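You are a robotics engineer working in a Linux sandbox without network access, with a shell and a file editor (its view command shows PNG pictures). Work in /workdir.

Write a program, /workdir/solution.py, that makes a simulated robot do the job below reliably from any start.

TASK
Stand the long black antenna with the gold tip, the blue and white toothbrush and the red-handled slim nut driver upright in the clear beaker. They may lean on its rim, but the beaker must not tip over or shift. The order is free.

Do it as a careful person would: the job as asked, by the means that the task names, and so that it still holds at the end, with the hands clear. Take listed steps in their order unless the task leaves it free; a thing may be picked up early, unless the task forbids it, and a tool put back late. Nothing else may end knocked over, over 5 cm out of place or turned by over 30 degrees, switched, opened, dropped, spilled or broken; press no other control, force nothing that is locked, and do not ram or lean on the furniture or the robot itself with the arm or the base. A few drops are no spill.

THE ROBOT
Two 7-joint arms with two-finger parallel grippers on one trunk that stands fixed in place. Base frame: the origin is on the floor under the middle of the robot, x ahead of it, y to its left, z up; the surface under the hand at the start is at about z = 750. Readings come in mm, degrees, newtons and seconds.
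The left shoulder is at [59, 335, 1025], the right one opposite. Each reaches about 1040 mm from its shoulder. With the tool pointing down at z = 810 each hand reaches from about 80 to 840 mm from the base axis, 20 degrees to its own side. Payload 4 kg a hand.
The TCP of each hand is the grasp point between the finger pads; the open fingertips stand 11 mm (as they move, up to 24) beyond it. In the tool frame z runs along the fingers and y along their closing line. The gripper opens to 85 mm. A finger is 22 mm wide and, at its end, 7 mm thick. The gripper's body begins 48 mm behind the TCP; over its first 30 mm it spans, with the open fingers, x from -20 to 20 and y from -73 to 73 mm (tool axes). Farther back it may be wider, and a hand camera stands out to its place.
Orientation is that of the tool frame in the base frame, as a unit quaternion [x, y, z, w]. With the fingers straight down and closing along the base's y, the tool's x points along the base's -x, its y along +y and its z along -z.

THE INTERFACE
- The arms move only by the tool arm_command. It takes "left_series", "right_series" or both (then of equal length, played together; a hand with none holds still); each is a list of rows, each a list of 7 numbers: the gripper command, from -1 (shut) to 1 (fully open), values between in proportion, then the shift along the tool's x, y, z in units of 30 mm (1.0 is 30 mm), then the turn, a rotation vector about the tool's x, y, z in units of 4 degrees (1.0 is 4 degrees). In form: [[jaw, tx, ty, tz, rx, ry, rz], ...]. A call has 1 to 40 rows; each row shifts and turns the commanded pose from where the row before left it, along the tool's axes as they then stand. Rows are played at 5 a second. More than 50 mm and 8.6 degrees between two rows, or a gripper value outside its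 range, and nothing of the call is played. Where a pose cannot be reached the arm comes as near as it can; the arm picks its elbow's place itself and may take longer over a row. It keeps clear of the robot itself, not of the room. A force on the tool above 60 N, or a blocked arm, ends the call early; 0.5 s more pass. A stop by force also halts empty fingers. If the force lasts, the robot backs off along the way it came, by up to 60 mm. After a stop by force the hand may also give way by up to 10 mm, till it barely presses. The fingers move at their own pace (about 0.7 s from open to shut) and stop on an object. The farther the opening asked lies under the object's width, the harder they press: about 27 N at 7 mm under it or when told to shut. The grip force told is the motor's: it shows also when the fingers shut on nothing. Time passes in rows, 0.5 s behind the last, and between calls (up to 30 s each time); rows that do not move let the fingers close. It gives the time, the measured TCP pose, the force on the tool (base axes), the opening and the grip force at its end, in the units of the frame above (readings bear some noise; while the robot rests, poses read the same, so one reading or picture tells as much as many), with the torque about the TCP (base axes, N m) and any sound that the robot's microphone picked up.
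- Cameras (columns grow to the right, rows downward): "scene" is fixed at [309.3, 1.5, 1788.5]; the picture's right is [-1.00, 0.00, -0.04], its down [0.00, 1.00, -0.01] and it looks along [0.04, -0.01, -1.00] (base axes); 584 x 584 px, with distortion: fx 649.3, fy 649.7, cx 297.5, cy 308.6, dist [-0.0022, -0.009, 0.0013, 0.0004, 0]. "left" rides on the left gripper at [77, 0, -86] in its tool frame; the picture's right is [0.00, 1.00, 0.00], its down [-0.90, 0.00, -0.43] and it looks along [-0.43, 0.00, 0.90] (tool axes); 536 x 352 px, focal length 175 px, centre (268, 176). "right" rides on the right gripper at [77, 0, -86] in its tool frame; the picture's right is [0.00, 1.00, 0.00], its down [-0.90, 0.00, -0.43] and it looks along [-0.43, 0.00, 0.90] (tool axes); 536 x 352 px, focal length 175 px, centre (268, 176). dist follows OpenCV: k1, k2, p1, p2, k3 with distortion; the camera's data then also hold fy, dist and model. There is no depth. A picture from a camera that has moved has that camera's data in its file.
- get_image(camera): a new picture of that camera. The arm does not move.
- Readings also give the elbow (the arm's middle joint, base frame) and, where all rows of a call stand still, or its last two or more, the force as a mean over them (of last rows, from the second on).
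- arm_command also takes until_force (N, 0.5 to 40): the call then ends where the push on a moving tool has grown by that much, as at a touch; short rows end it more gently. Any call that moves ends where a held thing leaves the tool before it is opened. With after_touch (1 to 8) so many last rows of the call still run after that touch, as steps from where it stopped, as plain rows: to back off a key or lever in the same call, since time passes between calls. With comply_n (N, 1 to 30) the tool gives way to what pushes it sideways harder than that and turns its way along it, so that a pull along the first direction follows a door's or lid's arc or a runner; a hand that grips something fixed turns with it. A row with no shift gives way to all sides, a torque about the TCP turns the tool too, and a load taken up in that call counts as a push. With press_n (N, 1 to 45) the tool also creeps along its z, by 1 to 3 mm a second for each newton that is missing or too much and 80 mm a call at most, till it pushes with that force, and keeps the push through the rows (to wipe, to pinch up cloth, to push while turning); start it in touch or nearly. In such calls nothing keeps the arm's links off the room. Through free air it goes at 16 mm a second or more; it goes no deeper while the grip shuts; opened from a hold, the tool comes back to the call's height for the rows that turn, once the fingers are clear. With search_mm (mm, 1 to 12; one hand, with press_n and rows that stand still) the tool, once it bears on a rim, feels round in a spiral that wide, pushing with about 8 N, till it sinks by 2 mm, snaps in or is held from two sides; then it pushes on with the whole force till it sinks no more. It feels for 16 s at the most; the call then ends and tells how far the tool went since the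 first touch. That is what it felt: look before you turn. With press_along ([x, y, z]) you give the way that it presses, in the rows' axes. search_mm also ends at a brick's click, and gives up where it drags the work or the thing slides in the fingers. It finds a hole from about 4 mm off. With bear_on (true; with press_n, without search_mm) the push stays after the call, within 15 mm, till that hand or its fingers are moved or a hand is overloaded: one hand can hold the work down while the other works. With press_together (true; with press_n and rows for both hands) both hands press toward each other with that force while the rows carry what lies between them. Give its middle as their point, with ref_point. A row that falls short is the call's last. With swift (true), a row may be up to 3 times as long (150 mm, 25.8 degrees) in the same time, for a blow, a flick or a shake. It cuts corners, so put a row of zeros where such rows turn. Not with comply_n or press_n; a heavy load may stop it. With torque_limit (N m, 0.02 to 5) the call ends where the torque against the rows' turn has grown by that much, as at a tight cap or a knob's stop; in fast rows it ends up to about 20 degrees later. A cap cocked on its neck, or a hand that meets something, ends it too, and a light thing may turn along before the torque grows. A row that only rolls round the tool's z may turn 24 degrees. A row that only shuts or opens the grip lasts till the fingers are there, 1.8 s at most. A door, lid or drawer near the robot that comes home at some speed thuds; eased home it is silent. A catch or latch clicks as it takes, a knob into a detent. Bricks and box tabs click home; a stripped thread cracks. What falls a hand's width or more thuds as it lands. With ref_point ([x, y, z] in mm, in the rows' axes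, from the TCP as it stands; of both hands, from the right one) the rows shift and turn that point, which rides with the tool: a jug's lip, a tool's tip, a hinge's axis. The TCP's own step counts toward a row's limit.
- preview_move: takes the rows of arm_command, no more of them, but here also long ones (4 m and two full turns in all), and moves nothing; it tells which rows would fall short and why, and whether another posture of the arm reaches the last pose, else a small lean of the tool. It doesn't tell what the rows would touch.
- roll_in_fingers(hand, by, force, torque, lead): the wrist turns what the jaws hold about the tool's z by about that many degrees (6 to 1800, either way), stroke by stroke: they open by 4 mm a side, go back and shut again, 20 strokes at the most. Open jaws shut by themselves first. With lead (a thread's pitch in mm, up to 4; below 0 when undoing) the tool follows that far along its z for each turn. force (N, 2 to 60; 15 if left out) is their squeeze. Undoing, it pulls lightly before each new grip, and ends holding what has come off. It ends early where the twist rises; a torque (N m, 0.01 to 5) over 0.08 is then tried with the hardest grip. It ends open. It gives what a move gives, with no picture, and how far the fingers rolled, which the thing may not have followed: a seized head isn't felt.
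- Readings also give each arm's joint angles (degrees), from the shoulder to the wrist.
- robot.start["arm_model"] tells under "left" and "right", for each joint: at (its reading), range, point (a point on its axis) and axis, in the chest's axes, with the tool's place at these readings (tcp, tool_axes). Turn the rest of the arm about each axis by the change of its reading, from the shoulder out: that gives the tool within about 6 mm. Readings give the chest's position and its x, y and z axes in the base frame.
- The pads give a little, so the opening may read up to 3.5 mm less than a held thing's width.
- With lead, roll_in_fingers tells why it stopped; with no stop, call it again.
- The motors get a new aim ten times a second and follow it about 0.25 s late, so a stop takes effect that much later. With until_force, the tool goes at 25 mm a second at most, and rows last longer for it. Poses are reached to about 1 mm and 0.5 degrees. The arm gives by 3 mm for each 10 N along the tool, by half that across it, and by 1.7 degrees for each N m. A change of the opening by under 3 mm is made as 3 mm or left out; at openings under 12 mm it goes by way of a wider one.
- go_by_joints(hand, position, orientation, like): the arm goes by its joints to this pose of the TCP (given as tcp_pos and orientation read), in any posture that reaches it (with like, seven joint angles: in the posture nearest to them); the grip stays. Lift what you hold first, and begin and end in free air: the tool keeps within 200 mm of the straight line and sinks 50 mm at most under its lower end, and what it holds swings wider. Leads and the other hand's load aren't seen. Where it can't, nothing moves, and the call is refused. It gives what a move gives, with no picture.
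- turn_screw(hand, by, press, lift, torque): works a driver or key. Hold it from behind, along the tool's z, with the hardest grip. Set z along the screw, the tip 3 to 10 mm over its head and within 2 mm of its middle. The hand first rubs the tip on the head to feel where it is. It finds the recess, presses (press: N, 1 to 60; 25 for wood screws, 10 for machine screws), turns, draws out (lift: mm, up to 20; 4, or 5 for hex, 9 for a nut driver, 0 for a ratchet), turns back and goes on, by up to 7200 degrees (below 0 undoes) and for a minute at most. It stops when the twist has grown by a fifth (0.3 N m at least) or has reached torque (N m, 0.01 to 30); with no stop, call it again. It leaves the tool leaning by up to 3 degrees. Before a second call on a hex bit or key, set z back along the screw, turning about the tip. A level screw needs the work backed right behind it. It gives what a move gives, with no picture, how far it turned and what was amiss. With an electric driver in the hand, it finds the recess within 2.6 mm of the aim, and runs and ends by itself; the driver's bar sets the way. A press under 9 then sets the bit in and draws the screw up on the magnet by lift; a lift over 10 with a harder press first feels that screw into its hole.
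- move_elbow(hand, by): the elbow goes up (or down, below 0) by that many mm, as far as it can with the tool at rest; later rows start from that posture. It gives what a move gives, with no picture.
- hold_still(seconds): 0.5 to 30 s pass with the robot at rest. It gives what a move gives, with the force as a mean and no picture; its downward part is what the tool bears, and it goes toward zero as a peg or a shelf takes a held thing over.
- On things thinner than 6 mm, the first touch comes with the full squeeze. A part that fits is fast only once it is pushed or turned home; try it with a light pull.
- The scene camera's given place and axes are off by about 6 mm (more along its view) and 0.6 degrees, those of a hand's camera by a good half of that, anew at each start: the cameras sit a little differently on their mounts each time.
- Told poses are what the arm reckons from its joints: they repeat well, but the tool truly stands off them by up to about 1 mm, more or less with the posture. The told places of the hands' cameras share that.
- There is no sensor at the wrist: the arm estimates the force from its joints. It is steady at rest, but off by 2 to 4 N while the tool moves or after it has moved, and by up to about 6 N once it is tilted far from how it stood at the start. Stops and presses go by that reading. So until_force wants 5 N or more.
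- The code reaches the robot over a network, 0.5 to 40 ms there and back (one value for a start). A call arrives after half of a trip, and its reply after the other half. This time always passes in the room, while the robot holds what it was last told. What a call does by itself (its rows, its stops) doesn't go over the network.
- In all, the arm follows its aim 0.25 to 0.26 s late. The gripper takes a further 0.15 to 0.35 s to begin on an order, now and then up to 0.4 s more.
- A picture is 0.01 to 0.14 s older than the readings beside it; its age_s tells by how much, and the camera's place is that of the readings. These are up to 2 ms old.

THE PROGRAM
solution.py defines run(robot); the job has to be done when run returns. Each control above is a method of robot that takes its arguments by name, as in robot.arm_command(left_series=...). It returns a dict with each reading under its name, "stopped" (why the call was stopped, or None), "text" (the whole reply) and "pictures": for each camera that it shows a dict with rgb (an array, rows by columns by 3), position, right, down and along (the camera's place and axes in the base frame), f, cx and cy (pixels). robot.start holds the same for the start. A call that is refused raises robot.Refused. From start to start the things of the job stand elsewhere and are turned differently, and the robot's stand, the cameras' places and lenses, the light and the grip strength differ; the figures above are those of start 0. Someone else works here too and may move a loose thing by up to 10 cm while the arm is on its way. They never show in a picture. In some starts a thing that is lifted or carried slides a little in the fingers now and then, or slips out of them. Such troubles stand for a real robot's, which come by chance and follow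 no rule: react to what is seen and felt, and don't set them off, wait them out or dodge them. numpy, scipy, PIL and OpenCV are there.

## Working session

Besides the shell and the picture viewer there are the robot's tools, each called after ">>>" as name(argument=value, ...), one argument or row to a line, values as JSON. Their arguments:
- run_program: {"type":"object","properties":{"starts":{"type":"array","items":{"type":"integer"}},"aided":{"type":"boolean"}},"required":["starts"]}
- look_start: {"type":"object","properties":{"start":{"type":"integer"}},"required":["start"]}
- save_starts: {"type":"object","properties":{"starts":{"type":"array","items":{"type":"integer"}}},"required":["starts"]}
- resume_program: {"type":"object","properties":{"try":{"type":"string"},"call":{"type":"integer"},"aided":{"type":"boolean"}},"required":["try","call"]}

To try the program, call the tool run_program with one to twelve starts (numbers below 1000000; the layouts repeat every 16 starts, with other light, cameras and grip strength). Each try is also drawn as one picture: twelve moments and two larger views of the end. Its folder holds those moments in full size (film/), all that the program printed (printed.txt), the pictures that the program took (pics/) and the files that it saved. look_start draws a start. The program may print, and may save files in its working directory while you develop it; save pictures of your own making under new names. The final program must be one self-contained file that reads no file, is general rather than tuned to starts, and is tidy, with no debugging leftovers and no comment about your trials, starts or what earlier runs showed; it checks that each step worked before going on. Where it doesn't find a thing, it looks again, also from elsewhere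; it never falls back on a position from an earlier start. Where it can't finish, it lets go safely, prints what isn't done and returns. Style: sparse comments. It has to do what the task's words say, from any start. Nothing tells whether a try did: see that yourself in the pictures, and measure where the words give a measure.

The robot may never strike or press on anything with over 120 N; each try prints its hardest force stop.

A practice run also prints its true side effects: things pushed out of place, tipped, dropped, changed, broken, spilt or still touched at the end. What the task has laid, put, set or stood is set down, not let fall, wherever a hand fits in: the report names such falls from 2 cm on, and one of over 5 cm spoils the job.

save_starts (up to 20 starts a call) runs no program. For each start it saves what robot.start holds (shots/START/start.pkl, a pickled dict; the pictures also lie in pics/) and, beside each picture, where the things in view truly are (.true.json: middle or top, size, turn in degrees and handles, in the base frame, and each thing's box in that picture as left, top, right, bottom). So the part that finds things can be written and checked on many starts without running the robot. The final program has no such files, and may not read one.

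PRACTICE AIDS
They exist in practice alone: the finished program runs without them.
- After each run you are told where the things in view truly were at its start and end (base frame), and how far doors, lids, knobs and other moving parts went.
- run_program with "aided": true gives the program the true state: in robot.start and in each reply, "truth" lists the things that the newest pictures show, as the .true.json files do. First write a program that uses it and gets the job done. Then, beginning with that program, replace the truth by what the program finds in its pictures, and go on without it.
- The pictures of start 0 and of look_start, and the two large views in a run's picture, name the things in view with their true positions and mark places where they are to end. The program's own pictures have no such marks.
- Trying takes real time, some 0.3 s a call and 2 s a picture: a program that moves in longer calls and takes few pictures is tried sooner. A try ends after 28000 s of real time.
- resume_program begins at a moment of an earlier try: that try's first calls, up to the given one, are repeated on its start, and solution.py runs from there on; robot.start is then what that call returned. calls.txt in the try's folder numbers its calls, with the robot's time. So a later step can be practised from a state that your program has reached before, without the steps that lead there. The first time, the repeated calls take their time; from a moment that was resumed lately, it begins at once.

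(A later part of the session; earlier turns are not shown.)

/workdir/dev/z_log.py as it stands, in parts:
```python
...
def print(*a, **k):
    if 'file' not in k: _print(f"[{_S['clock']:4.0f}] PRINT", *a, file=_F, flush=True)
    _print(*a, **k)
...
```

```bash
cd /workdir; cat dev/p6_job.py
```

```text
# ---------------------------------------------------------------- the job

Held = namedtuple("Held", "item hand hold grasp")


class Job:
    SWEEP = [(400, -80), (400, 220), (400, -380), (650, 200), (650, -150), (450, 480), (620, -480)]

    def __init__(self, robot):
        self.robot, self.body = robot, Body(robot)
        self.world = World(self.body)
        self.mounts = {camera: np.eye(4) for camera in HANDS + ("scene",)}
        self.finger_views = {hand: [] for hand in HANDS}
        self.held, self.missed_from = None, []

    # Getting about

    def travel(self, hand, q):
        body, world = self.body, self.world
        solid, risk = grown(world.obstacles(), 12), world.drop_risk(body.load[hand])
        try:
            body.travel(hand, q, [solid, world.halo()], risk, self.check_grip)
        except Barred:
            body.travel(hand, q, [solid, grown(world.halo(), -30)], risk, self.check_grip)

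    def park(self, hand):
        parked = self.world.parked
        if np.abs(self.body.joints(hand) - parked[hand]).max() < rad(5):
            return
        try:
            self.travel(hand, parked[hand])
        except Barred:
            self.travel(OTHER[hand], parked[OTHER[hand]])
            self.travel(hand, parked[hand])

    def rise(self, hand):
        T = self.body.tool(hand)
        if T[2, 3] < TABLE + LIFT + 20 and T[2, 2] < -0.7:
            self.body.line(hand, shifted(T, (TABLE + LIFT + 25 - T[2, 3]) * UP))

    # Looking

    def look(self, camera, picture=None):
        body, hidden = self.body, []
        picture = picture or self.robot.get_image(camera=camera)["pictures"][camera]
        for hand in HANDS:
            links, gripper = body.arms[hand].spheres(body.joints(hand), gripper_spheres(min(body.width(hand), 85)))
            hidden += [gripper] if hand == camera else [links, gripper]
        view = View(picture, np.vstack(hidden), self.mounts[camera])
        if camera in HANDS and body.width(camera) > 84 and len(self.finger_views[camera]) < 8:
            self.finger_views[camera].append(view)
            mount, sharpness = fit_mount(self.finger_views[camera], body.tool(camera))
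            if sharpness > 0.6:
                self.mounts[camera], view.pose = mount, view.told @ mount
        self.world.note_bare(view)
        return view

    def aim(self, hand, q):
        self.travel(hand, q)
        if self.body.opening[hand] < 85:
            self.body.grip(hand, 85)

    def inspect(self, target, elevations=(90, 70, 55), distances=(215, 270, 340), first=None, cost=None):
        """A view of the target from a free hand, or None where neither gets there."""
        body, world = self.body, self.world
        hands = [hand for hand in HANDS if not self.held or self.held.hand != hand]
        for hand in sorted(hands, key=lambda hand: (hand != first, -body.arms[hand].side * target[1])):
            q = world.lookout(hand, target, elevations, distances, world.beside_parked(hand), cost)
            if q is not None:
                self.park(OTHER[hand])
                self.aim(hand, q)
                return self.look(hand)
        return None

    def overviews(self, views):
        if views:
            yield views
        for hand in HANDS:
            self.park(hand)
        yield [self.look(camera) for camera in self.mounts]
        for x, y in self.SWEEP:
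            view = self.inspect(np.array([x, y, TABLE]), distances=(330, 280, 380))
            if view:
                yield [view]

    def recognise(self, view, thing, near=None):
        """The thing's pose if this close view shows it beyond doubt, or shows it well enough where it is expected."""
        if near is not None:
            rating, T = rated([view], thing.edges, refit([view], thing, near, 4))
            return T if rating > 0.5 * thing.clear.rating else None
        rating, T = max(search(view, thing), key=lambda f: f[0])
        return T if rating > thing.clear.rating and evenness(view, thing, T) > thing.clear.evenness else None

    def size_up(self, item, view):
        """For a dropped item: the best pose in this view and one more from aside, flat or propped, as (rating, pose)."""
        rating, flat = max(search(view, item), key=lambda f: f[0])
        if rating < 0.5 * item.clear.rating:
            return 0, flat
        spot = item.middle(flat)

        def cost(tools):
            along = unit(place(tools, CAMERA[None])[:, 0] - spot) @ flat[:3, 0]
            return 4 * along ** 2 + self.world.sight_cost(tools, place(flat, item.spheres[::3, :3]), self.world.obstacles())

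        aside = self.inspect(spot, (50, 60), cost=cost)
        if not aside:
            return rating * (self.recognise(view, item) is not None), flat
        views = [view, aside]
        rating, T = fit_resting(views, item, flat)
        flat = fit_lying(views, item, flat)
        if not item.propped(T) or agreement(views, item.edges, flat) > rating - 0.06:
            rating, T = max(rating, agreement(views, item.edges, flat)), flat
        self.world.dropped[item] = views
        return rating, T

    def locate(self, thing, views=()):
        """The thing's pose on the table and a close view of it, from wider and wider searches."""
        dismissed = []
        for group in self.overviews(views):
            for rating, T in leads(group, thing)[:3]:
                spot = thing.middle(T)
                if rating < 0.17 or sum(norm(spot - p) < 30 for p in dismissed) > 1:
                    continue
                for _ in range(3):
                    again = any(norm(spot - p) < 30 for p in dismissed)
                    view = self.inspect(spot, (60, 75, 90)) if again else self.inspect(spot)
                    T = view and self.recognise(view, thing)
                    if view and thing in self.world.dropped:
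                        rating, resting = self.size_up(thing, view)
                        if rating > (0.5 if T is not None else 0.8) * thing.clear.rating:
                            return resting, view
                    if T is None:
                        break
                    if norm(thing.middle(T) - spot) < 30:
                        return T, view
                    spot = thing.middle(T)
                dismissed.append(spot)
        raise Missing(f"the {thing.name} was not found")

    def survey(self, first):
        """Two views of the beaker and what stands in it, across each other."""
        world, views = self.world, []
        target = world.beaker[:3, 3] + (85 if world.unsure or world.standing else 45) * UP

        def cost(tools):
            eyes = place(tools, CAMERA[None])[:, 0]
            way = unit((eyes - target) * (1, 1, 0))
            alike = sum(4 * (way @ unit((view.pose[:3, 3] - target) * (1, 1, 0))) ** 2 for view in views)
            in_vain = sum(2 * (norm(eyes - eye, axis=1) < 120) for eye in self.missed_from)
            end_on = sum(short_of(-np.abs(unit(eyes - target) @ T[:3, 0]), -0.78, 0.1) for T in world.standing.values())
            sights = [world.sight_cost(tools, place(world.beaker @ T, item.spheres[8::2, :3]), world.upright_things(item))
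                      for item, T in world.standing.items()]
            return alike + in_vain + end_on + np.mean(sights or [world.sight_cost(tools, target[None], NOTHING)], 0)

        for hand in (first, OTHER[first]):
            view = self.inspect(target, (50, 62, 40, 32), (240, 290, 350), hand, cost)
            views += [view] if view else []
        if not views:
            raise Trouble("no hand can look at the beaker")
        return views

    def find_beaker(self, views=()):
        world = self.world
        world.beaker, top = self.locate(BEAKER, views)
        views = self.survey("right")
        world.beaker = fit_beaker([top] + views, world.beaker)
        self.check_contents(views)

    def check_beaker(self, first="right"):
        """Makes sure of where the beaker is and of what stands in it, looking twice if something is missing."""
        world = self.world
        for _ in range(2):
            expected, views = set(world.standing), self.survey(first)
            rating, T = rated(views, BEAKER.edges, fit_beaker(views, world.beaker))
            if rating < BEAKER_SEEN:
                world.unsure = True
                self.find_beaker(views)
            else:
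                world.beaker = T if norm(T - world.beaker) > 3 else (T + world.beaker) / 2
                self.check_contents(views)
            if expected.issubset(world.standing):
                break

    def check_contents(self, views):
        """Finds each item that was let go over the beaker in it, or notes it as lost."""
        world = self.world
        upright = [view.for_upright() for view in views]
        for item, T in world.standing.items():
            world.standing[item] = fit_standing(upright, item, world.beaker, T)[1]
        for item in (item for item in ITEMS if item in world.standing or item in world.lost):
            rest = [view.without(grown(world.upright_things(but=item), 1)) for view in upright]
            guesses = [world.standing.pop(item), None] if item in world.standing else [None]
            rating, T = max((fit_standing(rest, item, world.beaker, guess) for guess in guesses), key=lambda f: f[0])
            if presence(views, item, world.beaker @ T, rating) > item.clear.presence:
                world.standing[item] = T
                world.lost.discard(item)
            else:
                world.lost.add(item)
                world.dropped[item] = ()
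        world.unsure = False
        self.missed_from = self.missed_from + [view.pose[:3, 3] for view in views] if world.lost else []

    # Taking an item

    def holding(self):
        item, hand = self.held[:2]
        return 2 < self.body.width(hand) < 2 * item.profile[:, 3].max() + 3

    def check_grip(self):
        if self.held and not self.holding():
            raise Slip(f"the {self.held.item.name} is not in the fingers")

    def set_hold(self, hold):
        self.held = self.held._replace(hold=hold)
        self.body.load[self.held.hand] = grown(place_spheres(hold, self.held.item.spheres[::2]), 3)

    def let_go(self, *spreads):
        item, hand = self.held[:2]
        self.body.grip(hand, *(self.body.width(hand) + np.array(spreads)))
        self.held, self.body.load[hand] = None, NOTHING

    def find_again(self, item, hand):
        self.rise(hand)
        self.world.lying[item] = self.locate(item, [self.look(hand)])[0]

    def pick(self, item, plan):
        """Closes the fingers on the lying item; False where it turns out to lie elsewhere."""
        body, world, hand = self.body, self.world, plan.hand
        self.park(OTHER[hand])
        body.grip(hand, item.width(plan.settings[0]) + SPREAD)
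        self.travel(hand, plan.joints)
        for height, tolerance in ((35, 15), (10, 8), (None, 7)):
            view, expected = self.look(hand), world.lying.pop(item)
            T = self.recognise(view, item, expected)
            if T is None or item.apart(T, expected) > tolerance:
                self.find_again(item, hand)
                return False
            world.lying[item] = T = T if height else expected
            G = grasp_pose(item, T, *plan.settings)
            if height and (body.line(hand, shifted(G, height * UP), 15) or body.miss(hand, shifted(G, height * UP)) > 4):
                raise Trouble(f"the {hand} hand did not get down to the {item.name}")
        if body.line(hand, shifted(G, -1.5 * UP), step=1.5, until_force=6):
            body.line(hand, shifted(body.tool(hand), 0.5 * UP))
        del world.lying[item]
        if body.tool(hand)[2, 3] > G[2, 3] + 4:
            raise Trouble(f"the fingers landed on something beside the {item.name}")
        body.grip(hand, 0)
        G = body.tool(hand)
        hold = inverse(G) @ T
        self.held = Held(item, hand, None, G)
        self.set_hold(shifted(hold, -EY * place(hold, item.centre([plan.settings[0]]))[0, 1]))
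        self.check_grip()
        return True

    def lift(self):
        item, hand, hold, G = self.held
        aside = self.world.way_clear(item, G @ hold, G)
        for by in ([2.5 * UP, aside + 2.5 * UP] if aside.any() else []) + [aside + 15 * UP]:
            self.body.line(hand, shifted(G, by), step=6)
            self.check_grip()
        self.rise(hand)
        self.check_grip()

    def lay_down(self):
        """Lays the held item on open table, to be taken afresh."""
        item, hand, hold, _ = self.held
        way = self.world.laying(item, hand, hold)
        if not way:
            raise Trouble(f"no place to lay the {item.name} down")
        self.park(OTHER[hand])
        self.travel(hand, way[1])
        if not self.body.line(hand, shifted(way[0], 10 * UP), step=5, until_force=10):
            self.body.line(hand, shifted(way[0], -4 * UP), step=1.5, until_force=6)
        self.let_go(6, SPREAD)
        self.find_again(item, hand)

    # Standing it in the beaker

    def watch(self, track, joints, eyes_tried):
        """Brings the free hand's camera to where it sees the held item and the beaker from the side."""
        item, hand, hold, _ = self.held
        body, world = self.body, self.world
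        holder = np.vstack([body.other(OTHER[hand], q) for q in joints])
        stages = np.array([body.tool(hand) @ hold, track[0], track[2]])
        points, holders = place(stages, item.spheres[::2, :3]), stages @ inverse(hold)
        hidden = [grown(np.vstack([place_spheres(T, gripper_spheres(8)), world.upright_things()]), 4) for T in holders]
        target = points.mean((0, 1)) - 45 * UP

        def cost(tools):
            eyes = place(tools, CAMERA[None])[:, 0]
            askew = 1 - np.abs(unit((eyes - target) * (1, 1, 0)) @ holders[1, :3, 1])
            sight = np.mean([world.sight_cost(tools, *stage) for stage in zip(points, hidden)], 0)
            return sight + 2 * askew + sum(norm(eyes - eye, axis=1) < 100 for eye in eyes_tried)

        q = world.lookout(OTHER[hand], target, (40, 28, 52), (280, 330, 390), holder, cost)
        if q is None:
            raise Trouble(f"the {OTHER[hand]} hand cannot look at the {item.name}")
        self.aim(OTHER[hand], q)
        eyes_tried.append(place(body.tool(OTHER[hand]), CAMERA[None])[0])

    def check_hold(self, outside):
        """Updates how the item sits in the fingers and where the beaker is; False where either is in doubt."""
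        item, hand, hold, _ = self.held
        body, world = self.body, self.world
        self.check_grip()
        view, expected = self.look(OTHER[hand]), body.tool(hand) @ hold
        rating, beaker = rated([view], BEAKER.edges, fit_beaker([view], world.beaker, 2))
        if rating < BEAKER_SEEN or norm(beaker - world.beaker) > 6:
            world.unsure = True
            return False
        view = view.trued(BEAKER.middle(beaker), BEAKER.middle(world.beaker))
        for other, T in world.standing.items():
            rest = np.vstack([world.upright_things(but=other), place_spheres(expected, item.spheres)])
            if has_moved(view.for_upright().without(grown(rest, 2)), other, world.beaker, T):
                world.unsure = True
                return False
        things = world.upright_things()
        in_front = (things[:, :2] - item.middle(expected)[:2]) @ unit(view.pose[:2, 3] - world.beaker[:2, 3]) > 0
        views = [view.for_upright().without(things[in_front])]
        rating, T = fit_held(views, item, body.tool(hand), hold)
        if outside and (found := fit_held(views, item, body.tool(hand), hold, wide=True))[0] > rating + 0.12:
            if found[0] < item.clear.held:
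                return False
            rating, T = found
        if rating > max(rated(views, item.edges, expected)[0] + (0.03 if outside else 0.08), UPRIGHT_SEEN):
            self.set_hold(inverse(body.tool(hand)) @ T)
        return rating > UPRIGHT_SEEN or not outside

    def approach(self, eyes_tried):
        """Brings the held item beside the beaker and looks it over; its track into the beaker, or None."""
        item, hand, hold, _ = self.held
        body, world = self.body, self.world
        slots = world.slots(item)
        way = world.insertion(item, hand, hold, slots, body.joints(hand), world.beside_parked(hand))
        if not way:
            raise Trouble(f"no way into the beaker for the {item.name}")
        self.park(OTHER[hand])
        self.travel(hand, way[2][0])
        self.watch(*way[1:], eyes_tried)
        if not self.check_hold(outside=True) or item.apart(self.held.hold, hold) > 30:
            return None
        way = world.insertion(item, hand, self.held.hold, slots, body.joints(hand), body.other(hand), body.tool(hand))
        return way and inverse(world.beaker) @ way[1]

    def bring(self, T, step, **options):
        """Moves the held item's foot straight to a pose in the beaker's frame; True where it got there."""
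        _, hand, hold, _ = self.held
        goal = self.world.beaker @ T @ inverse(hold)
        stopped = self.body.line(hand, goal, step, step / 2 + 0.5, hold[:3, 3], **options)
        self.check_grip()
        return not stopped and self.body.miss(hand, goal) < 4

    def in_beaker_frame(self):
        return inverse(self.world.beaker) @ self.body.tool(self.held.hand) @ self.held.hold

    def lower(self, track):
        """Follows the track down to the beaker's floor; False where something is amiss on the way."""
        item = self.held.item
        for T, step, options in ((track[0], 20, {}), (track[2], 4, {"until_force": 8})):
            if not self.bring(T, step, **options) or not self.check_hold(outside=not options):
                return False
            error = item.apart(self.in_beaker_frame(), T)
            if error > 20 or (error > 2 and not self.bring(T, 4)):
                return False
        if not self.bring(track[4], 4, until_force=8) or not self.bring(track[5], 2):
            return False
        if not self.bring(shifted(track[5], -HOVER * UP - 1.5 * track[5, :3, 0]), 0.8, until_force=5):
            self.bring(shifted(self.in_beaker_frame(), 0.4 * UP), 1)
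        return True

    def back_out(self):
        T = self.in_beaker_frame()
        if norm(T[:2, 3]) < RIM_OUTER + 25 and T[2, 3] < RIM_Z + 30 and T[2, 0] > 0.7:
            self.bring(shifted(T, T[:3, 0] * (RIM_Z + 35 - T[2, 3]) / T[2, 0]), 8)

    def insert(self):
        item, hand = self.held[:2]
        body, world, eyes_tried = self.body, self.world, []
        for _ in range(5):
            track = self.approach(eyes_tried)
            if track is not None and self.lower(track):
                break
            self.back_out()
            if world.unsure or (track is not None and world.standing):
                self.check_beaker()
        else:
            raise Trouble(f"the {item.name} did not get into the beaker")
        world.standing[item], world.unsure = shifted(track[5], -HOVER * UP), True
        self.let_go(4, 9, RELEASE)
        body.line(hand, body.tool(hand) @ pose(np.eye(3), -RETREAT * UP), step=10)
        self.check_beaker(OTHER[hand])

    # The whole job

    def stand(self, item):
        world = self.world
        if item not in world.lying:
            # A lost item that is not found on the table is looked for in the beaker again.
            world.unsure = item in world.lost
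            world.lying[item] = self.locate(item)[0]
            world.lost.discard(item)
            world.unsure = False
        world.arrange()
        plan = not item.propped(world.lying[item]) and world.plan(item, world.slots(item), world.grasps(item))
        grasp = plan or world.any_grasp(item)
        if not grasp:
            del world.lying[item]
            raise Trouble(f"no way to take the {item.name}")
        try:
            if self.pick(item, grasp):
                self.lift()
                self.insert() if plan else self.lay_down()
        except (Trouble, self.robot.Refused):
            world.tried.append((item, grasp.hand, grasp.settings))
            raise

    def free_hands(self):
        """Gets both hands empty and into free air."""
        if self.held and self.holding():
            self.back_out()
            self.rise(self.held.hand)
            self.lay_down()
        elif self.held:
            self.world.lost.add(self.held.item)
            self.world.dropped[self.held.item] = ()
            self.world.unsure = True
            self.let_go(RELEASE)
        for hand in HANDS:
            self.rise(hand)

    def attempt(self, step, *arguments):
        """Runs a step and gives what set it back, if anything."""
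        try:
            step(*arguments)
        except (Trouble, self.robot.Refused) as why:
            print(f"Setback: {why}")
            return why
        return None

    def take_stock(self, views):
        world = self.world
        if world.beaker is None:
            self.find_beaker(views)
        for item in ITEMS:
            if item not in world.lying and item not in world.standing:
                world.lying[item] = self.locate(item, views)[0]

    def advance(self, item):
        self.free_hands()
        if self.world.beaker is None:
            self.find_beaker()
        elif self.world.unsure:
            self.check_beaker()
        if item not in self.world.standing:
            self.stand(item)

    def work(self):
        world, tries = self.world, dict.fromkeys(ITEMS, 0.0)
        self.attempt(self.take_stock, [self.look(name, self.robot.start["pictures"][name]) for name in self.mounts])
        while todo := [item for item in ITEMS if (item not in world.standing or world.unsure) and tries[item] < 12]:
            item = min(todo, key=lambda item: (item in world.standing, tries[item] // 4))
            tries[item] += {Slip: 0.4, Missing: 4}.get(type(self.attempt(self.advance, item)), 1)
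        self.attempt(self.free_hands)
        for hand in HANDS:
            self.attempt(self.park, hand)
        missing = [item.name for item in ITEMS if item not in world.standing]
        print("Not done, not seen standing in the beaker: " + ", ".join(missing) if missing else
              "All three stand in the beaker.")


def run(robot):
    Job(robot).work()
```

```bash
cd /workdir; cat dev/z_log.py; cat > /tmp/an.py <<'E'
import numpy as np
rows=[l.split() for f in ('/tmp/a.txt','/tmp/b.txt') for l in open(f)]
for it in ('ant','dri','bru','too','nut'):
    R=[r for r in rows if r[2]==it]
    if not R: continue
    A=np.array([[float(x) for x in r[3:]] for r in R]).reshape(len(R),4,6)
    print(it,len(R))
    for g,name in enumerate(('none','22','45','pitch')):
        a=A[:,g]
        print(' ',name,'narrow bad',(a[:,4]>6).sum(),'wide bad',(a[:,5]>6).sum())
        for dr,de in ((0.08,1.0),(0.08,1.15),(0.05,1.1),(0.04,1.2),(0.0,1.15),(0.0,1.3),(0.1,1.3)):
            acc=(a[:,1]>a[:,0]+dr)&(a[:,3]>a[:,2]*de)
            err=np.where(acc,a[:,5],a[:,4])
            print('     ',dr,de,'bad',(err>6).sum(),'worse',(acc&(a[:,5]>a[:,4]+3)).sum(),end=';')
        print()
print(set(r[2] for r in rows))
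E
python3 /tmp/an.py
```

```text
# ---- dev logging
import time as _time, pickle as _pickle, traceback as _tb, functools as _ft
np.set_printoptions(precision=1, suppress=True, linewidth=170)
_S = dict(clock=0, truth={}, n=0, rec=[])
_TN = {'nut driver': 'nut driver', 'toothbrush': 'toothbrush', 'antenna': 'long antenna', 'beaker': 'beaker'}
_WATCH = False
_F = open('log.txt', 'w')
def _p(*a): print(f"[{_S['clock']:4.0f}]", *a, file=_F, flush=True)
def _tru(name):
    t = _S['truth'].get(_TN[name])
    return '' if not t else f"TRUE{[int(v) for v in t['centre']]} y{t['yaw']:.0f} t{t['tilt']} z{int(t['foot_top_z'][0])}"
class _R:
    def __init__(s, r):
        s.r, s.start, s.Refused = r, r.start, r.Refused
        for t in r.start.get('truth') or []: _S['truth'][t['name']] = t
    def __getattr__(s, n):
        f = getattr(s.r, n)
        def g(**k):
            r = f(**k); _S['n'] += 1
            _S['clock'] = r.get('clock', _S['clock'])
            for t in r.get('truth') or []: _S['truth'][t['name']] = t
            if r.get('stopped') or r.get('sound'): _p('  STOP', _S['n'], n, (r.get('stopped') or '')[:75], '|', r.get('sound'))
            extra = [l for l in r['text'].split('\n') if ':' not in l[:24] and l.strip() and 'joints allow' not in l]
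            if extra and n != 'get_image' and not r.get('stopped'): _p('  TEXT', _S['n'], extra)
            if n == 'get_image': r['pictures'][k['camera']]['n'] = _S['n']
            elif _WATCH and 'truth' in r and 'job' in _S and (_S['job'].world.standing or _S['job'].held):
                j = _S['job']; tr_ = {t['name']: t for t in s.r.get_image(camera='scene')['truth']}; _S['n'] += 1
                for name in [i.name for i in j.world.standing] + ['beaker']:
                    t = tr_.get(_TN[name]); old = _S.setdefault('seen', {}).get(name)
                    if t:
                        if old and norm(np.subtract(t['centre'], old[0])) > 2.5: _p('  MOVED', name, old, '->', t['centre'], '#', _S['n'] - 1, n, k.get('hand') or [x for x in k if 'series' in x])
                        _S['seen'][name] = (t['centre'], _S['n'] - 1)
            return r
        return g
def _wrap(owner, name, show):
    f = getattr(owner, name) if owner else globals()[name]
    @_ft.wraps(f)
    def g(*a, **k):
        t = _time.process_time(); r = f(*a, **k)
        m = show(r, *a, **k)
        if m is not None: _p(name, m, f"({_time.process_time() - t:.1f}s #{_S['n']})")
        return r
    setattr(owner, name, g) if owner else globals().__setitem__(name, g)
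def _rec(tag, views, things):
    _S['rec'].append((tag, _S['n'], [(v.picture.get('n', 0), v.picture, v.pose, np.packbits(v.visible)) for v in views], [(t.name, T) for t, T in things]))
def _desc(item, T):
    ax = T[:3, 0]
    return f"foot{T[:3,3]} lean{np.degrees(np.arccos(ax[2])):.1f}@{np.degrees(np.arctan2(ax[1],ax[0])):.0f}"
def _s_recog(r, job, view, thing, near=None):
    if r is None:
        _rec('norecog', [view], [] if near is None else [(thing, near)]); return f"{thing.name} NONE {_tru(thing.name)}"
    _rec('recog', [view], [(thing, r)])
    return f"{thing.name} {thing.middle(r)} yaw{np.degrees(np.arctan2(r[1,0],r[0,0])):.0f} q{rated([view],thing.edges,r)[0]:.2f} e{evenness(view,thing,r):.2f} {_tru(thing.name)}"
def _s_held(r, views, item, tool, hold, wide=False):
    T = tool @ hold; pivot = item.centre(place(inverse(hold), 15 * UP[None])[0, 0])
    if wide and item.apart(T, r[1]) < 8: return None
    d = inverse(T) @ r[1]; _rec('held', views, [(item, r[1]), (BEAKER, _S['job'].world.beaker)])
    return f"{item.name} wide={wide} q{r[0]:.2f} {rated(views,item.edges,T)[0]:.2f} d{place(d,pivot[None])[0]-pivot} r{np.degrees(rotvec(d[:3,:3]))} mid{item.middle(r[1])} {_desc(item, r[1])} {_tru(item.name)}"
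def _s_stand(r, views, item, beaker, guess=None):
    if guess is not None: return None
    return f"{item.name} global={guess is None} q{r[0]:.2f} mid{item.middle(beaker@r[1])} {_desc(item, r[1])} {_tru(item.name)}"
_wrap(Job, 'recognise', _s_recog)
_wrap(None, 'fit_held', _s_held)
_wrap(None, 'fit_standing', _s_stand)
_wrap(Job, 'check_hold', lambda r, j, outside: f"{r} beaker {j.world.beaker[:2,3]} w{j.body.width(j.held[1])} {_tru('beaker')}")
def _s_fb(r, views, T, spread=3.0):
    import sys
    who = sys._getframe(2).f_code.co_name
    if who in ('check_hold', 'check_beaker', 'find_beaker'): return f"{who} {r[:2,3]} q{rated(views, BEAKER.edges, r)[0]:.2f}"
_wrap(None, 'fit_beaker', _s_fb)
_wrap(Job, 'check_contents', lambda r, j, v: (_rec('survey', v, [(i, j.world.beaker @ T) for i, T in j.world.standing.items()] + [(BEAKER, j.world.beaker)]) or '') + ''.join(f"\n      IN {i.name} {_desc(i, T)} mid{i.middle(j.world.beaker @ T)} {_tru(i.name)}" for i, T in j.world.standing.items()) + f" lost={[i.name for i in j.world.lost]}")
_wrap(Job, 'lower', lambda r, j, t: f"{r} {_desc(j.held.item, j.in_beaker_frame())} want {_desc(j.held.item, t[5])} F{j.body.reading[j.held.hand + '_force']}")
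_print = print
def print(*a, **k):
    if 'file' not in k: _print(f"[{_S['clock']:4.0f}] PRINT", *a, file=_F, flush=True)
    _print(*a, **k)
_wrap(Job, 'check_beaker', lambda r, j, *a: f"beaker {j.world.beaker[:2,3]} {_tru('beaker')}")
_wrap(Job, 'find_beaker', lambda r, j, *a: f"beaker {j.world.beaker[:2,3]} {_tru('beaker')} mounts {[j.mounts[h][:3,3] for h in HANDS]}")
_wrap(Job, 'pick', lambda r, j, it, pl: f"{it.name} {r} w{j.body.width(pl.hand)} F{j.body.reading[pl.hand + '_finger_force']}" + (f" z{j.held[3][2,3]-TABLE:.1f}" if j.held else ''))
_wrap(None, 'presence', lambda r, v, it, T, q: f"{it.name} {r > it.clear.presence} {r:.2f} q{q:.2f}")
_wrap(Body, 'follow', lambda r, b, h, route, c: None if r is None else f'REFUSED {h} {np.degrees(r[0])} tool{b.tool(h)[:3,3]}')
_route = Body.route
def _rt(b, hand, goal, zones, *a):
    try: return _route(b, hand, goal, zones, *a)
    except Barred: _p('BARRED', hand, [round(float(z[0,3])) for z in zones[1:] if len(z)], b.room(hand, np.array([b.joints(hand), goal]), zones, b.other(hand), b.hand_spheres(hand)).round().tolist()); raise
Body.route = _rt
_wrap(None, 'has_moved', lambda r, v, it, *a: f'{it.name} MOVED' if r else None)
def _s_rest(r, views, item, flat):
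    _rec('rest', views, [(item, r[1])]); return f"{item.name} q{r[0]:.2f} flat{agreement(views, item.edges, fit_lying(views, item, flat)):.2f} ends{place(r[1], item.centre([0, item.length])).round().tolist()} {_tru(item.name)}"
_wrap(None, 'fit_resting', _s_rest)
_wrap(World, 'way_clear', lambda r, *a: str(r) if r.any() else None)
_wrap(World, 'any_grasp', lambda r, w, it: f"{it.name} {r and (round(float(r[0]),1), r[1], int(r[2][0]), round(np.degrees(r[2][1])), int(r[2][2]))}")
_wrap(World, 'laying', lambda r, *a: str(r and r[0][:3, 3]))
_cg = Job.check_grip
def _cg2(j):
    try: _cg(j)
    except Slip:
        T = j.body.tool(j.held.hand) @ j.held.hold; _p('SLIP', j.held.item.name, 'mid', j.held.item.middle(T).round(), 'axis', T[:3, 0]); raise
Job.check_grip = _cg2
_wrap(World, 'arrange', lambda r, w: str({k.name: round(np.degrees(wrap(v))) for k, v in w.bearings.items()}))
_wrap(World, 'plan', lambda r, w, it, *a: None if w is not _S['job'].world else f"{it.name} {r and (round(float(r[0]),1), r[1], int(r[2][0]), round(np.degrees(r[2][1])), int(r[2][2]))}")
_wrap(World, 'insertion', lambda r, w, it, h, hold, sl, since, other, near=None: None if not _S['job'].held or w is not _S['job'].world else f"near={near is not None} " + (f"{r[0]:.1f} {_desc(it, inverse(w.beaker)@r[1][-1])}" if r else 'NONE'))
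_run = run
_init = Job.__init__
def _i(s, r): _S['job'] = s; _init(s, r)
Job.__init__ = _i
def run(robot):
    try: _run(_R(robot))
    except Exception as e: _p(_tb.format_exc()); print('CRASH', repr(e))
    _p('end calls', _S['n'], 'cpu', round(_time.process_time()))
    _pickle.dump(_S['rec'], open('rec.pkl', 'wb'))
ant 51
  none narrow bad 0 wide bad 10
      0.08 1.0 bad 1 worse 1;      0.08 1.15 bad 1 worse 1;      0.05 1.1 bad 1 worse 1;      0.04 1.2 bad 1 worse 1;      0.0 1.15 bad 1 worse 1;      0.0 1.3 bad 1 worse 1;      0.1 1.3 bad 1 worse 1;
  22 narrow bad 51 wide bad 9
      0.08 1.0 bad 13 worse 1;      0.08 1.15 bad 21 worse 1;      0.05 1.1 bad 11 worse 5;      0.04 1.2 bad 28 worse 4;      0.0 1.15 bad 19 worse 5;      0.0 1.3 bad 44 worse 1;      0.1 1.3 bad 45 worse 1;
  45 narrow bad 51 wide bad 12
      0.08 1.0 bad 12 worse 1;      0.08 1.15 bad 12 worse 1;      0.05 1.1 bad 12 worse 1;      0.04 1.2 bad 13 worse 1;      0.0 1.15 bad 12 worse 1;      0.0 1.3 bad 15 worse 1;      0.1 1.3 bad 16 worse 1;
  pitch narrow bad 12 wide bad 9
      0.08 1.0 bad 11 worse 1;      0.08 1.15 bad 11 worse 1;      0.05 1.1 bad 11 worse 1;      0.04 1.2 bad 11 worse 1;      0.0 1.15 bad 11 worse 1;      0.0 1.3 bad 11 worse 1;      0.1 1.3 bad 11 worse 1;
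too 50
  none narrow bad 0 wide bad 4
      0.08 1.0 bad 0 worse 0;      0.08 1.15 bad 0 worse 0;      0.05 1.1 bad 1 worse 1;      0.04 1.2 bad 1 worse 1;      0.0 1.15 bad 1 worse 1;      0.0 1.3 bad 0 worse 0;      0.1 1.3 bad 0 worse 0;
  22 narrow bad 49 wide bad 3
      0.08 1.0 bad 22 worse 1;      0.08 1.15 bad 22 worse 1;      0.05 1.1 bad 11 worse 1;      0.04 1.2 bad 8 worse 1;      0.0 1.15 bad 6 worse 1;      0.0 1.3 bad 12 worse 1;      0.1 1.3 bad 35 worse 1;
  45 narrow bad 50 wide bad 3
      0.08 1.0 bad 3 worse 1;      0.08 1.15 bad 3 worse 1;      0.05 1.1 bad 3 worse 1;      0.04 1.2 bad 3 worse 1;      0.0 1.15 bad 3 worse 1;      0.0 1.3 bad 3 worse 1;      0.1 1.3 bad 5 worse 1;
  pitch narrow bad 5 wide bad 4
      0.08 1.0 bad 4 worse 1;      0.08 1.15 bad 4 worse 1;      0.05 1.1 bad 4 worse 1;      0.04 1.2 bad 4 worse 1;      0.0 1.15 bad 3 worse 1;      0.0 1.3 bad 4 worse 1;      0.1 1.3 bad 4 worse 1;
nut 54
  none narrow bad 1 wide bad 7
      0.08 1.0 bad 5 worse 4;      0.08 1.15 bad 5 worse 4;      0.05 1.1 bad 5 worse 4;      0.04 1.2 bad 5 worse 4;      0.0 1.15 bad 7 worse 6;      0.0 1.3 bad 7 worse 6;      0.1 1.3 bad 5 worse 4;
  22 narrow bad 42 wide bad 7
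      0.08 1.0 bad 9 worse 4;      0.08 1.15 bad 9 worse 4;      0.05 1.1 bad 7 worse 4;      0.04 1.2 bad 8 worse 4;      0.0 1.15 bad 7 worse 6;      0.0 1.3 bad 9 worse 6;      0.1 1.3 bad 9 worse 4;
  45 narrow bad 54 wide bad 7
      0.08 1.0 bad 7 worse 1;      0.08 1.15 bad 7 worse 1;      0.05 1.1 bad 7 worse 1;      0.04 1.2 bad 7 worse 2;      0.0 1.15 bad 7 worse 3;      0.0 1.3 bad 7 worse 3;      0.1 1.3 bad 7 worse 1;
  pitch narrow bad 6 wide bad 7
      0.08 1.0 bad 7 worse 4;      0.08 1.15 bad 7 worse 4;      0.05 1.1 bad 7 worse 5;      0.04 1.2 bad 7 worse 4;      0.0 1.15 bad 7 worse 7;      0.0 1.3 bad 7 worse 6;      0.1 1.3 bad 7 worse 4;
{'nut', 'too', 'ant'}
```

```bash
cd /workdir; cat > /tmp/an2.py <<'E'
import numpy as np
np.set_printoptions(linewidth=200,suppress=True,precision=2)
rows=[l.split() for f in ('/tmp/a.txt','/tmp/b.txt') for l in open(f)]
for r in sorted(rows,key=lambda r:r[2]):
    A=np.array([float(x) for x in r[3:]]).reshape(4,6)
    if A[0,5]>6 or A[0,4]>6: print(r[:3],A[0],'|',A[1],'|',A[2])
print()
for it in ('ant','too','nut'):
    R=[r for r in rows if r[2]==it]
    A=np.array([[float(x) for x in r[3:]] for r in R]).reshape(len(R),4,6)
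    g=A[:,0,4]<3
    print(it,'true rating pct',np.percentile(A[g,0,0],[0,5,25,50,75,100]))
    for k in (1,2):
        g=A[:,k,5]<6
        print('   slid',k,'dr',np.percentile(A[g,k,1]-A[g,k,0],[0,5,25,50,75,100]),'de',np.percentile(A[g,k,3]/np.maximum(A[g,k,2],1e-3),[0,5,25,50,75,100]), 'narrow err',np.percentile(A[g,k,4],[0,25,50,100]))
E
python3 /tmp/an2.py; sed -n 1,119p dev/p2_models.py
```

```text
['025_start322', '113', 'ant'] [ 0.67  0.61 10.45 10.46  0.19 28.84] | [ 0.53  0.66  8.56 10.44 19.78  0.21] | [ 0.43  0.66  7.   10.44 41.49  0.21]
['030_start209', '225', 'ant'] [ 0.51  0.54  7.23  7.57  1.71 14.98] | [ 0.41  0.48  5.94  7.36 21.91 27.33] | [ 0.34  0.53  4.84  7.51 42.04  7.65]
['025_start317', '354', 'ant'] [ 0.04  0.76 -0.89  9.64  4.51 85.83] | [ 0.18  0.74  1.22  9.65 32.52 82.86] | [ 0.1   0.75  0.05  9.92 45.98 83.07]
['025_start321', '292', 'ant'] [ 0.65  0.63 10.45 10.97  2.09 34.73] | [ 0.59  0.67  9.89 10.86 16.86 13.26] | [ 0.47  0.63  7.84 10.99 41.27 34.7 ]
['025_start323', '146', 'ant'] [ 0.51  0.53  7.67  7.85  2.06 13.71] | [ 0.41  0.48  6.46  8.16 16.33 29.5 ] | [ 0.35  0.48  5.5   7.83 45.11 31.41]
['025_start325', '107', 'ant'] [ 0.63  0.6  10.22 10.4   0.13 30.38] | [ 0.57  0.6   9.54 10.58 14.38 30.41] | [ 0.46  0.65  7.63 10.32 46.08  7.67]
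['025_start327', '179', 'ant'] [ 0.67  0.69 10.26 10.46  1.95  7.53] | [ 0.57  0.63  9.12 10.54 20.98 30.03] | [ 0.46  0.69  7.47 10.51 43.38  7.18]
['030_start311', '128', 'ant'] [ 0.66  0.68 11.17 11.28  0.02  7.3 ] | [ 0.56  0.66  9.79 11.17 22.14  0.04] | [ 0.5   0.68  8.82 11.28 43.83  7.32]
['030_start5040', '114', 'ant'] [ 0.58  0.55  7.94  8.88  0.1  33.97] | [ 0.49  0.55  7.33  8.88 21.68 33.96] | [ 0.4   0.53  6.25  8.45 44.29 37.99]
['030_start5079', '132', 'ant'] [0.62 0.63 9.73 9.77 0.11 7.47] | [ 0.53  0.65  8.63 10.33 22.53  7.58] | [ 0.43  0.64  7.08 10.24 44.41  0.47]
['025_start321', '72', 'nut'] [ 0.14  0.53  0.23  4.69  3.34 45.41] | [ 0.14  0.53  0.27  4.68 18.65 45.38] | [ 0.12  0.53  0.23  4.66 44.12 44.57]
['025_start321', '86', 'nut'] [  0.02   0.06  -0.81  -0.09   2.61 157.84] | [  0.02   0.06  -0.85  -0.09  22.17 160.12] | [  0.01   0.06  -0.88  -0.08  44.7  154.89]
['025_start321', '97', 'nut'] [  0.02   0.03  -0.75  -0.34   0.79 135.34] | [  0.     0.02  -0.93  -0.34  21.38 204.91] | [  0.     0.03  -0.94  -0.33  46.45 159.77]
['025_start321', '112', 'nut'] [ 0.01  0.46 -0.85  3.59  0.2  64.59] | [ 0.01  0.45 -0.94  3.62 22.42 66.06] | [ 0.    0.45 -1.12  3.63 44.73 65.92]
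['025_start321', '206', 'nut'] [ 0.01  0.52 -0.79  3.81  2.03 38.44] | [ 0.01  0.52 -0.72  3.81 22.99 38.44] | [ 0.03  0.52 -0.52  3.81 39.94 38.54]
['025_start321', '222', 'nut'] [ 0.38  0.53  2.58  4.39  5.08 25.44] | [ 0.39  0.53  2.85  4.41  9.52 24.94] | [ 0.18  0.53  0.8   4.41 41.01 24.78]
['025_start321', '224', 'nut'] [ 0.47  0.5   3.75  4.07 11.11 17.41] | [ 0.28  0.5   1.75  4.08 16.27 17.2 ] | [ 0.19  0.5   0.86  4.08 38.98 17.35]
['025_start322', '172', 'too'] [ 0.29  0.35  2.2   2.28  0.26 47.33] | [ 0.28  0.33  2.1   2.23 19.39 34.25] | [ 0.2   0.33  1.29  2.23 43.47 33.41]
['025_start326', '185', 'too'] [ 0.22  0.28  1.15  1.43  0.37 60.57] | [ 0.14  0.28  0.35  1.43 15.69 62.96] | [ 0.08  0.28 -0.18  1.43 37.81 63.26]
['025_start321', '358', 'too'] [ 0.26  0.25  1.9   1.9   1.34 20.75] | [ 0.16  0.26  0.73  1.91 13.52  7.25] | [ 0.08  0.26 -0.07  1.91 42.72  6.68]
['025_start325', '157', 'too'] [0.29 0.29 2.24 2.25 3.21 7.3 ] | [ 0.16  0.29  0.8   2.23 21.78  3.22] | [ 0.1   0.29  0.12  2.24 41.87  3.23]

ant true rating pct [0.35 0.45 0.56 0.64 0.67 0.79]
   slid 1 dr [0.06 0.08 0.1  0.12 0.14 0.15] de [1.04 1.11 1.16 1.2  1.25 1.57] narrow err [14.76 16.39 18.77 23.74]
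   slid 2 dr [0.09 0.17 0.2  0.22 0.24 0.27] de [1.15 1.27 1.4  1.46 1.59 2.52] narrow err [36.22 42.08 44.02 49.51]
too true rating pct [0.2  0.23 0.29 0.34 0.41 0.49]
   slid 1 dr [0.03 0.03 0.07 0.09 0.11 0.14] de [   1.08    1.13    1.34    1.45    1.93 1270.  ] narrow err [ 3.64 15.04 16.69 26.7 ]
   slid 2 dr [0.09 0.11 0.15 0.18 0.2  0.28] de [   1.74    1.8     2.13    3.03    5.04 2310.  ] narrow err [34.61 37.47 41.34 47.86]
nut true rating pct [0.01 0.02 0.4  0.45 0.51 0.63]
   slid 1 dr [0.   0.01 0.04 0.15 0.19 0.23] de [1.   1.01 1.13 1.85 2.12 2.5 ] narrow err [ 1.22  5.95 13.59 20.6 ]
   slid 2 dr [0.17 0.21 0.23 0.26 0.3  0.38] de [2.33 2.54 3.23 3.96 4.92 8.67] narrow err [31.57 35.75 37.89 41.74]


# ---------------------------------------------------------------- the things' shapes

RED, BLUE, DARK, PALE, GLASS = range(5)
RIM_Z, FLOOR_Z = 70.0, 3.0
RIM_INNER, RIM_OUTER, FLOOR_RADIUS = 31.3, 34.0, 27.0
Marks = namedtuple("Marks", "rating evenness presence held")


def outline(colour, centres, tangents, radii, sides, weight=1.0, depth=None):
    """Edge elements: centre, tangent, side (0 at an end), two radii, colour, weight, depth of the colour."""
    centres = np.atleast_2d(centres)
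    n = len(centres)
    radii = np.broadcast_to(radii, (n, 2))
    depth = radii.min(1) if depth is None else np.full(n, depth)
    return np.vstack([np.column_stack([centres, np.broadcast_to(unit(tangents), (n, 3)), np.full(n, side), radii,
                                       np.full(n, colour), np.full(n, weight), depth]) for side in sides])


class Item:
    """A long thing. Its frame starts at the end that goes down; x runs along it, z is up while it lies."""

    def __init__(self, name, colour, rest, profile, bands, holds, tilts, clear, lean, flatness=0.0,
                 curved=False, flat_foot=False):
        self.name, self.colour, self.rest, self.flatness, self.curved = name, colour, rest, flatness, curved
        self.holds, self.best_hold, self.tilts, self.clear = holds, holds[0], tilts, clear
        self.lean, self.flat_foot, self.profile = rad(lean), flat_foot, np.array(profile, float)
        self.length = self.profile[-1, 0]
        parts = []
        for band_colour, a, b, weight, ends in bands:
            s = np.linspace(a + 4, b - 4, max(2, int((b - a) / 7)))
            parts.append(outline(band_colour, self.centre(s), self.tangent(s), self.radii(s), (1, -1), weight))
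            for s, way, kind in ((a, -1, ends[0]), (b, 1, ends[1])):
                r = self.radii(s - way * 5).min() if kind == "o" else 0.0
                if kind != "-":
                    parts.append(outline(band_colour, self.centre(s - way * r), way * self.tangent(s),
                                         (r, self.radii(s).min() - r if kind == "|" else 0), (0,), 2.5 * weight, 9))
        self.edges = np.vstack(parts)
        first = self.radii(5).min()
        s = np.linspace(0.8 * first, self.length - 4, int(self.length / 6))
        self.spheres = np.column_stack([self.centre(s), self.radii(s).max(-1)])

    def centre(self, s):
        s = np.asarray(s, float)
        return np.stack([s] + [np.interp(s, self.profile[:, 0], self.profile[:, k]) for k in (1, 2)], -1)

    def tangent(self, s):
        s = np.clip(s, 10, self.length - 10)
        return unit((self.centre(s + 10) - self.centre(s - 10)) * (1, 1, 0))

    def section(self, s):
        return pose(frame(UP, self.tangent(s)), self.centre(s))

    def radii(self, s):
        return np.stack([np.interp(s, self.profile[:, 0], self.profile[:, k]) for k in (3, 4)], -1)

    def width(self, s):
        return 2 * self.radii(s)[0]

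    def lying(self, x, y, yaw, flipped=0):
        R = turn(UP, yaw) @ turn(EX, np.pi * flipped)
        return pose(R, np.stack(np.broadcast_arrays(x, y, TABLE + self.rest), -1) - R[..., 0] * self.length / 2)

    def middle(self, T):
        return place(T, self.centre([self.length / 2]))[..., 0, :]

    def propped(self, T):
        return place(T, self.spheres[:, :3])[:, 2].max() > TABLE + self.rest + 9

    def apart(self, A, B):
        return norm(place(A, self.spheres[:, :3]) - place(B, self.spheres[:, :3]), axis=1).max()


# Profiles: place along the thing, offsets of its middle, half width, half height.
# Bands: colour, from, to, weight, and whether each end is round, a flat border or not drawn.
DRIVER = Item("nut driver", RED, 8.7,
              [(0, 0, 0, 7.5, 7), (4, 0, 0, 9.5, 9), (64, 0, 0, 9.5, 9), (75, 0, 0, 5.5, 5.5), (76, 0, 0, 3, 3),
               (135, 0, 0, 3, 3), (139, 0, 0, 5.7, 5.7), (156, 0, 0, 5.7, 5.7)],
              [(RED, 0, 75, 1, "o|"), (PALE, 76, 135, 0.4, "--"), (PALE, 137, 156, 0.4, "-o")],
              holds=(118, 104), tilts=(0, 12, 24), clear=Marks(0.45, 0.2, 0.26, 0.3), lean=2, flat_foot=True)
ANTENNA = Item("antenna", DARK, 4.5,
               [(s, y, 0, 4.5, 4.5) for s, y in ((0, 0), (44, -0.4), (77, -0.2), (110, 2.2), (132, 5.1), (154, 9.2),
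                                                 (176, 15.8), (191, 22), (206, 30.5))],
               [(DARK, 12, 206, 1, "|o")],
               holds=(115, 103), tilts=(0,), clear=Marks(0.5, 0.3, 0.42, 0.45), lean=10, curved=True)
BRUSH = Item("toothbrush", BLUE, 4.5,
             [(0, 0, 0, 5, 3.5), (8, 0, 0, 6.5, 4.3), (40, 0, 0, 7.4, 4.5), (75, 0, 0, 7, 4.3), (95, 0, 0, 5.3, 3.6),
              (125, 0, 0, 4, 3), (152, 0, 0, 3.6, 2.6), (160, 0, 0, 5, 2.6), (163, 0, 5, 6, 7), (190, 0, 5, 5.5, 7)],
             [(PALE, 0, 23, 0.5, "o-"), (BLUE, 23, 95, 1, "||"), (PALE, 95, 158, 0.5, "--"),
              (PALE, 163, 190, 0.3, "-o")],
             holds=(125, 108, 138), tilts=(0,), clear=Marks(0.36, 0.12, 0.22, 0.26), lean=18, flatness=0.5)
ITEMS = (DRIVER, ANTENNA, BRUSH)


class Beaker:
    name, clear = "beaker", Marks(0.35, 0.03, None, None)

    def __init__(self):
        ring, floor = heading(rad(np.arange(0, 360, 7.5))), heading(rad(np.arange(0, 360, 12)))
        self.edges = np.vstack([
            outline(GLASS, ring * 32.7 + UP * (RIM_Z - 0.7), np.cross(UP, ring), 1.3, (1, -1), 0.7),
            outline(GLASS, floor * FLOOR_RADIUS + UP * FLOOR_Z, np.cross(floor, UP), 0.0, (1,), 1, 20)])

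    def middle(self, T):
        return T[..., :3, 3] + 45 * UP


def fingertip_edges():
    corners = np.array([(8.2, 51, 6), (8.2, 51, 9.8), (8.2, 43, 9.8), (-11, 43, 9.8), (-11, 43, -22)])
    parts = []
    for side in (1, -1):
        line = corners * (1, side, 1)
        for a, b, n in zip(line, line[1:], (2, 4, 7, 8)):
            parts.append(outline(DARK, np.linspace(a, b, n + 2)[1:-1], b - a, 0.0, (-side,), 1, 5))
    return np.vstack(parts)


BEAKER, FINGERTIP_EDGES = Beaker(), fingertip_edges()
```

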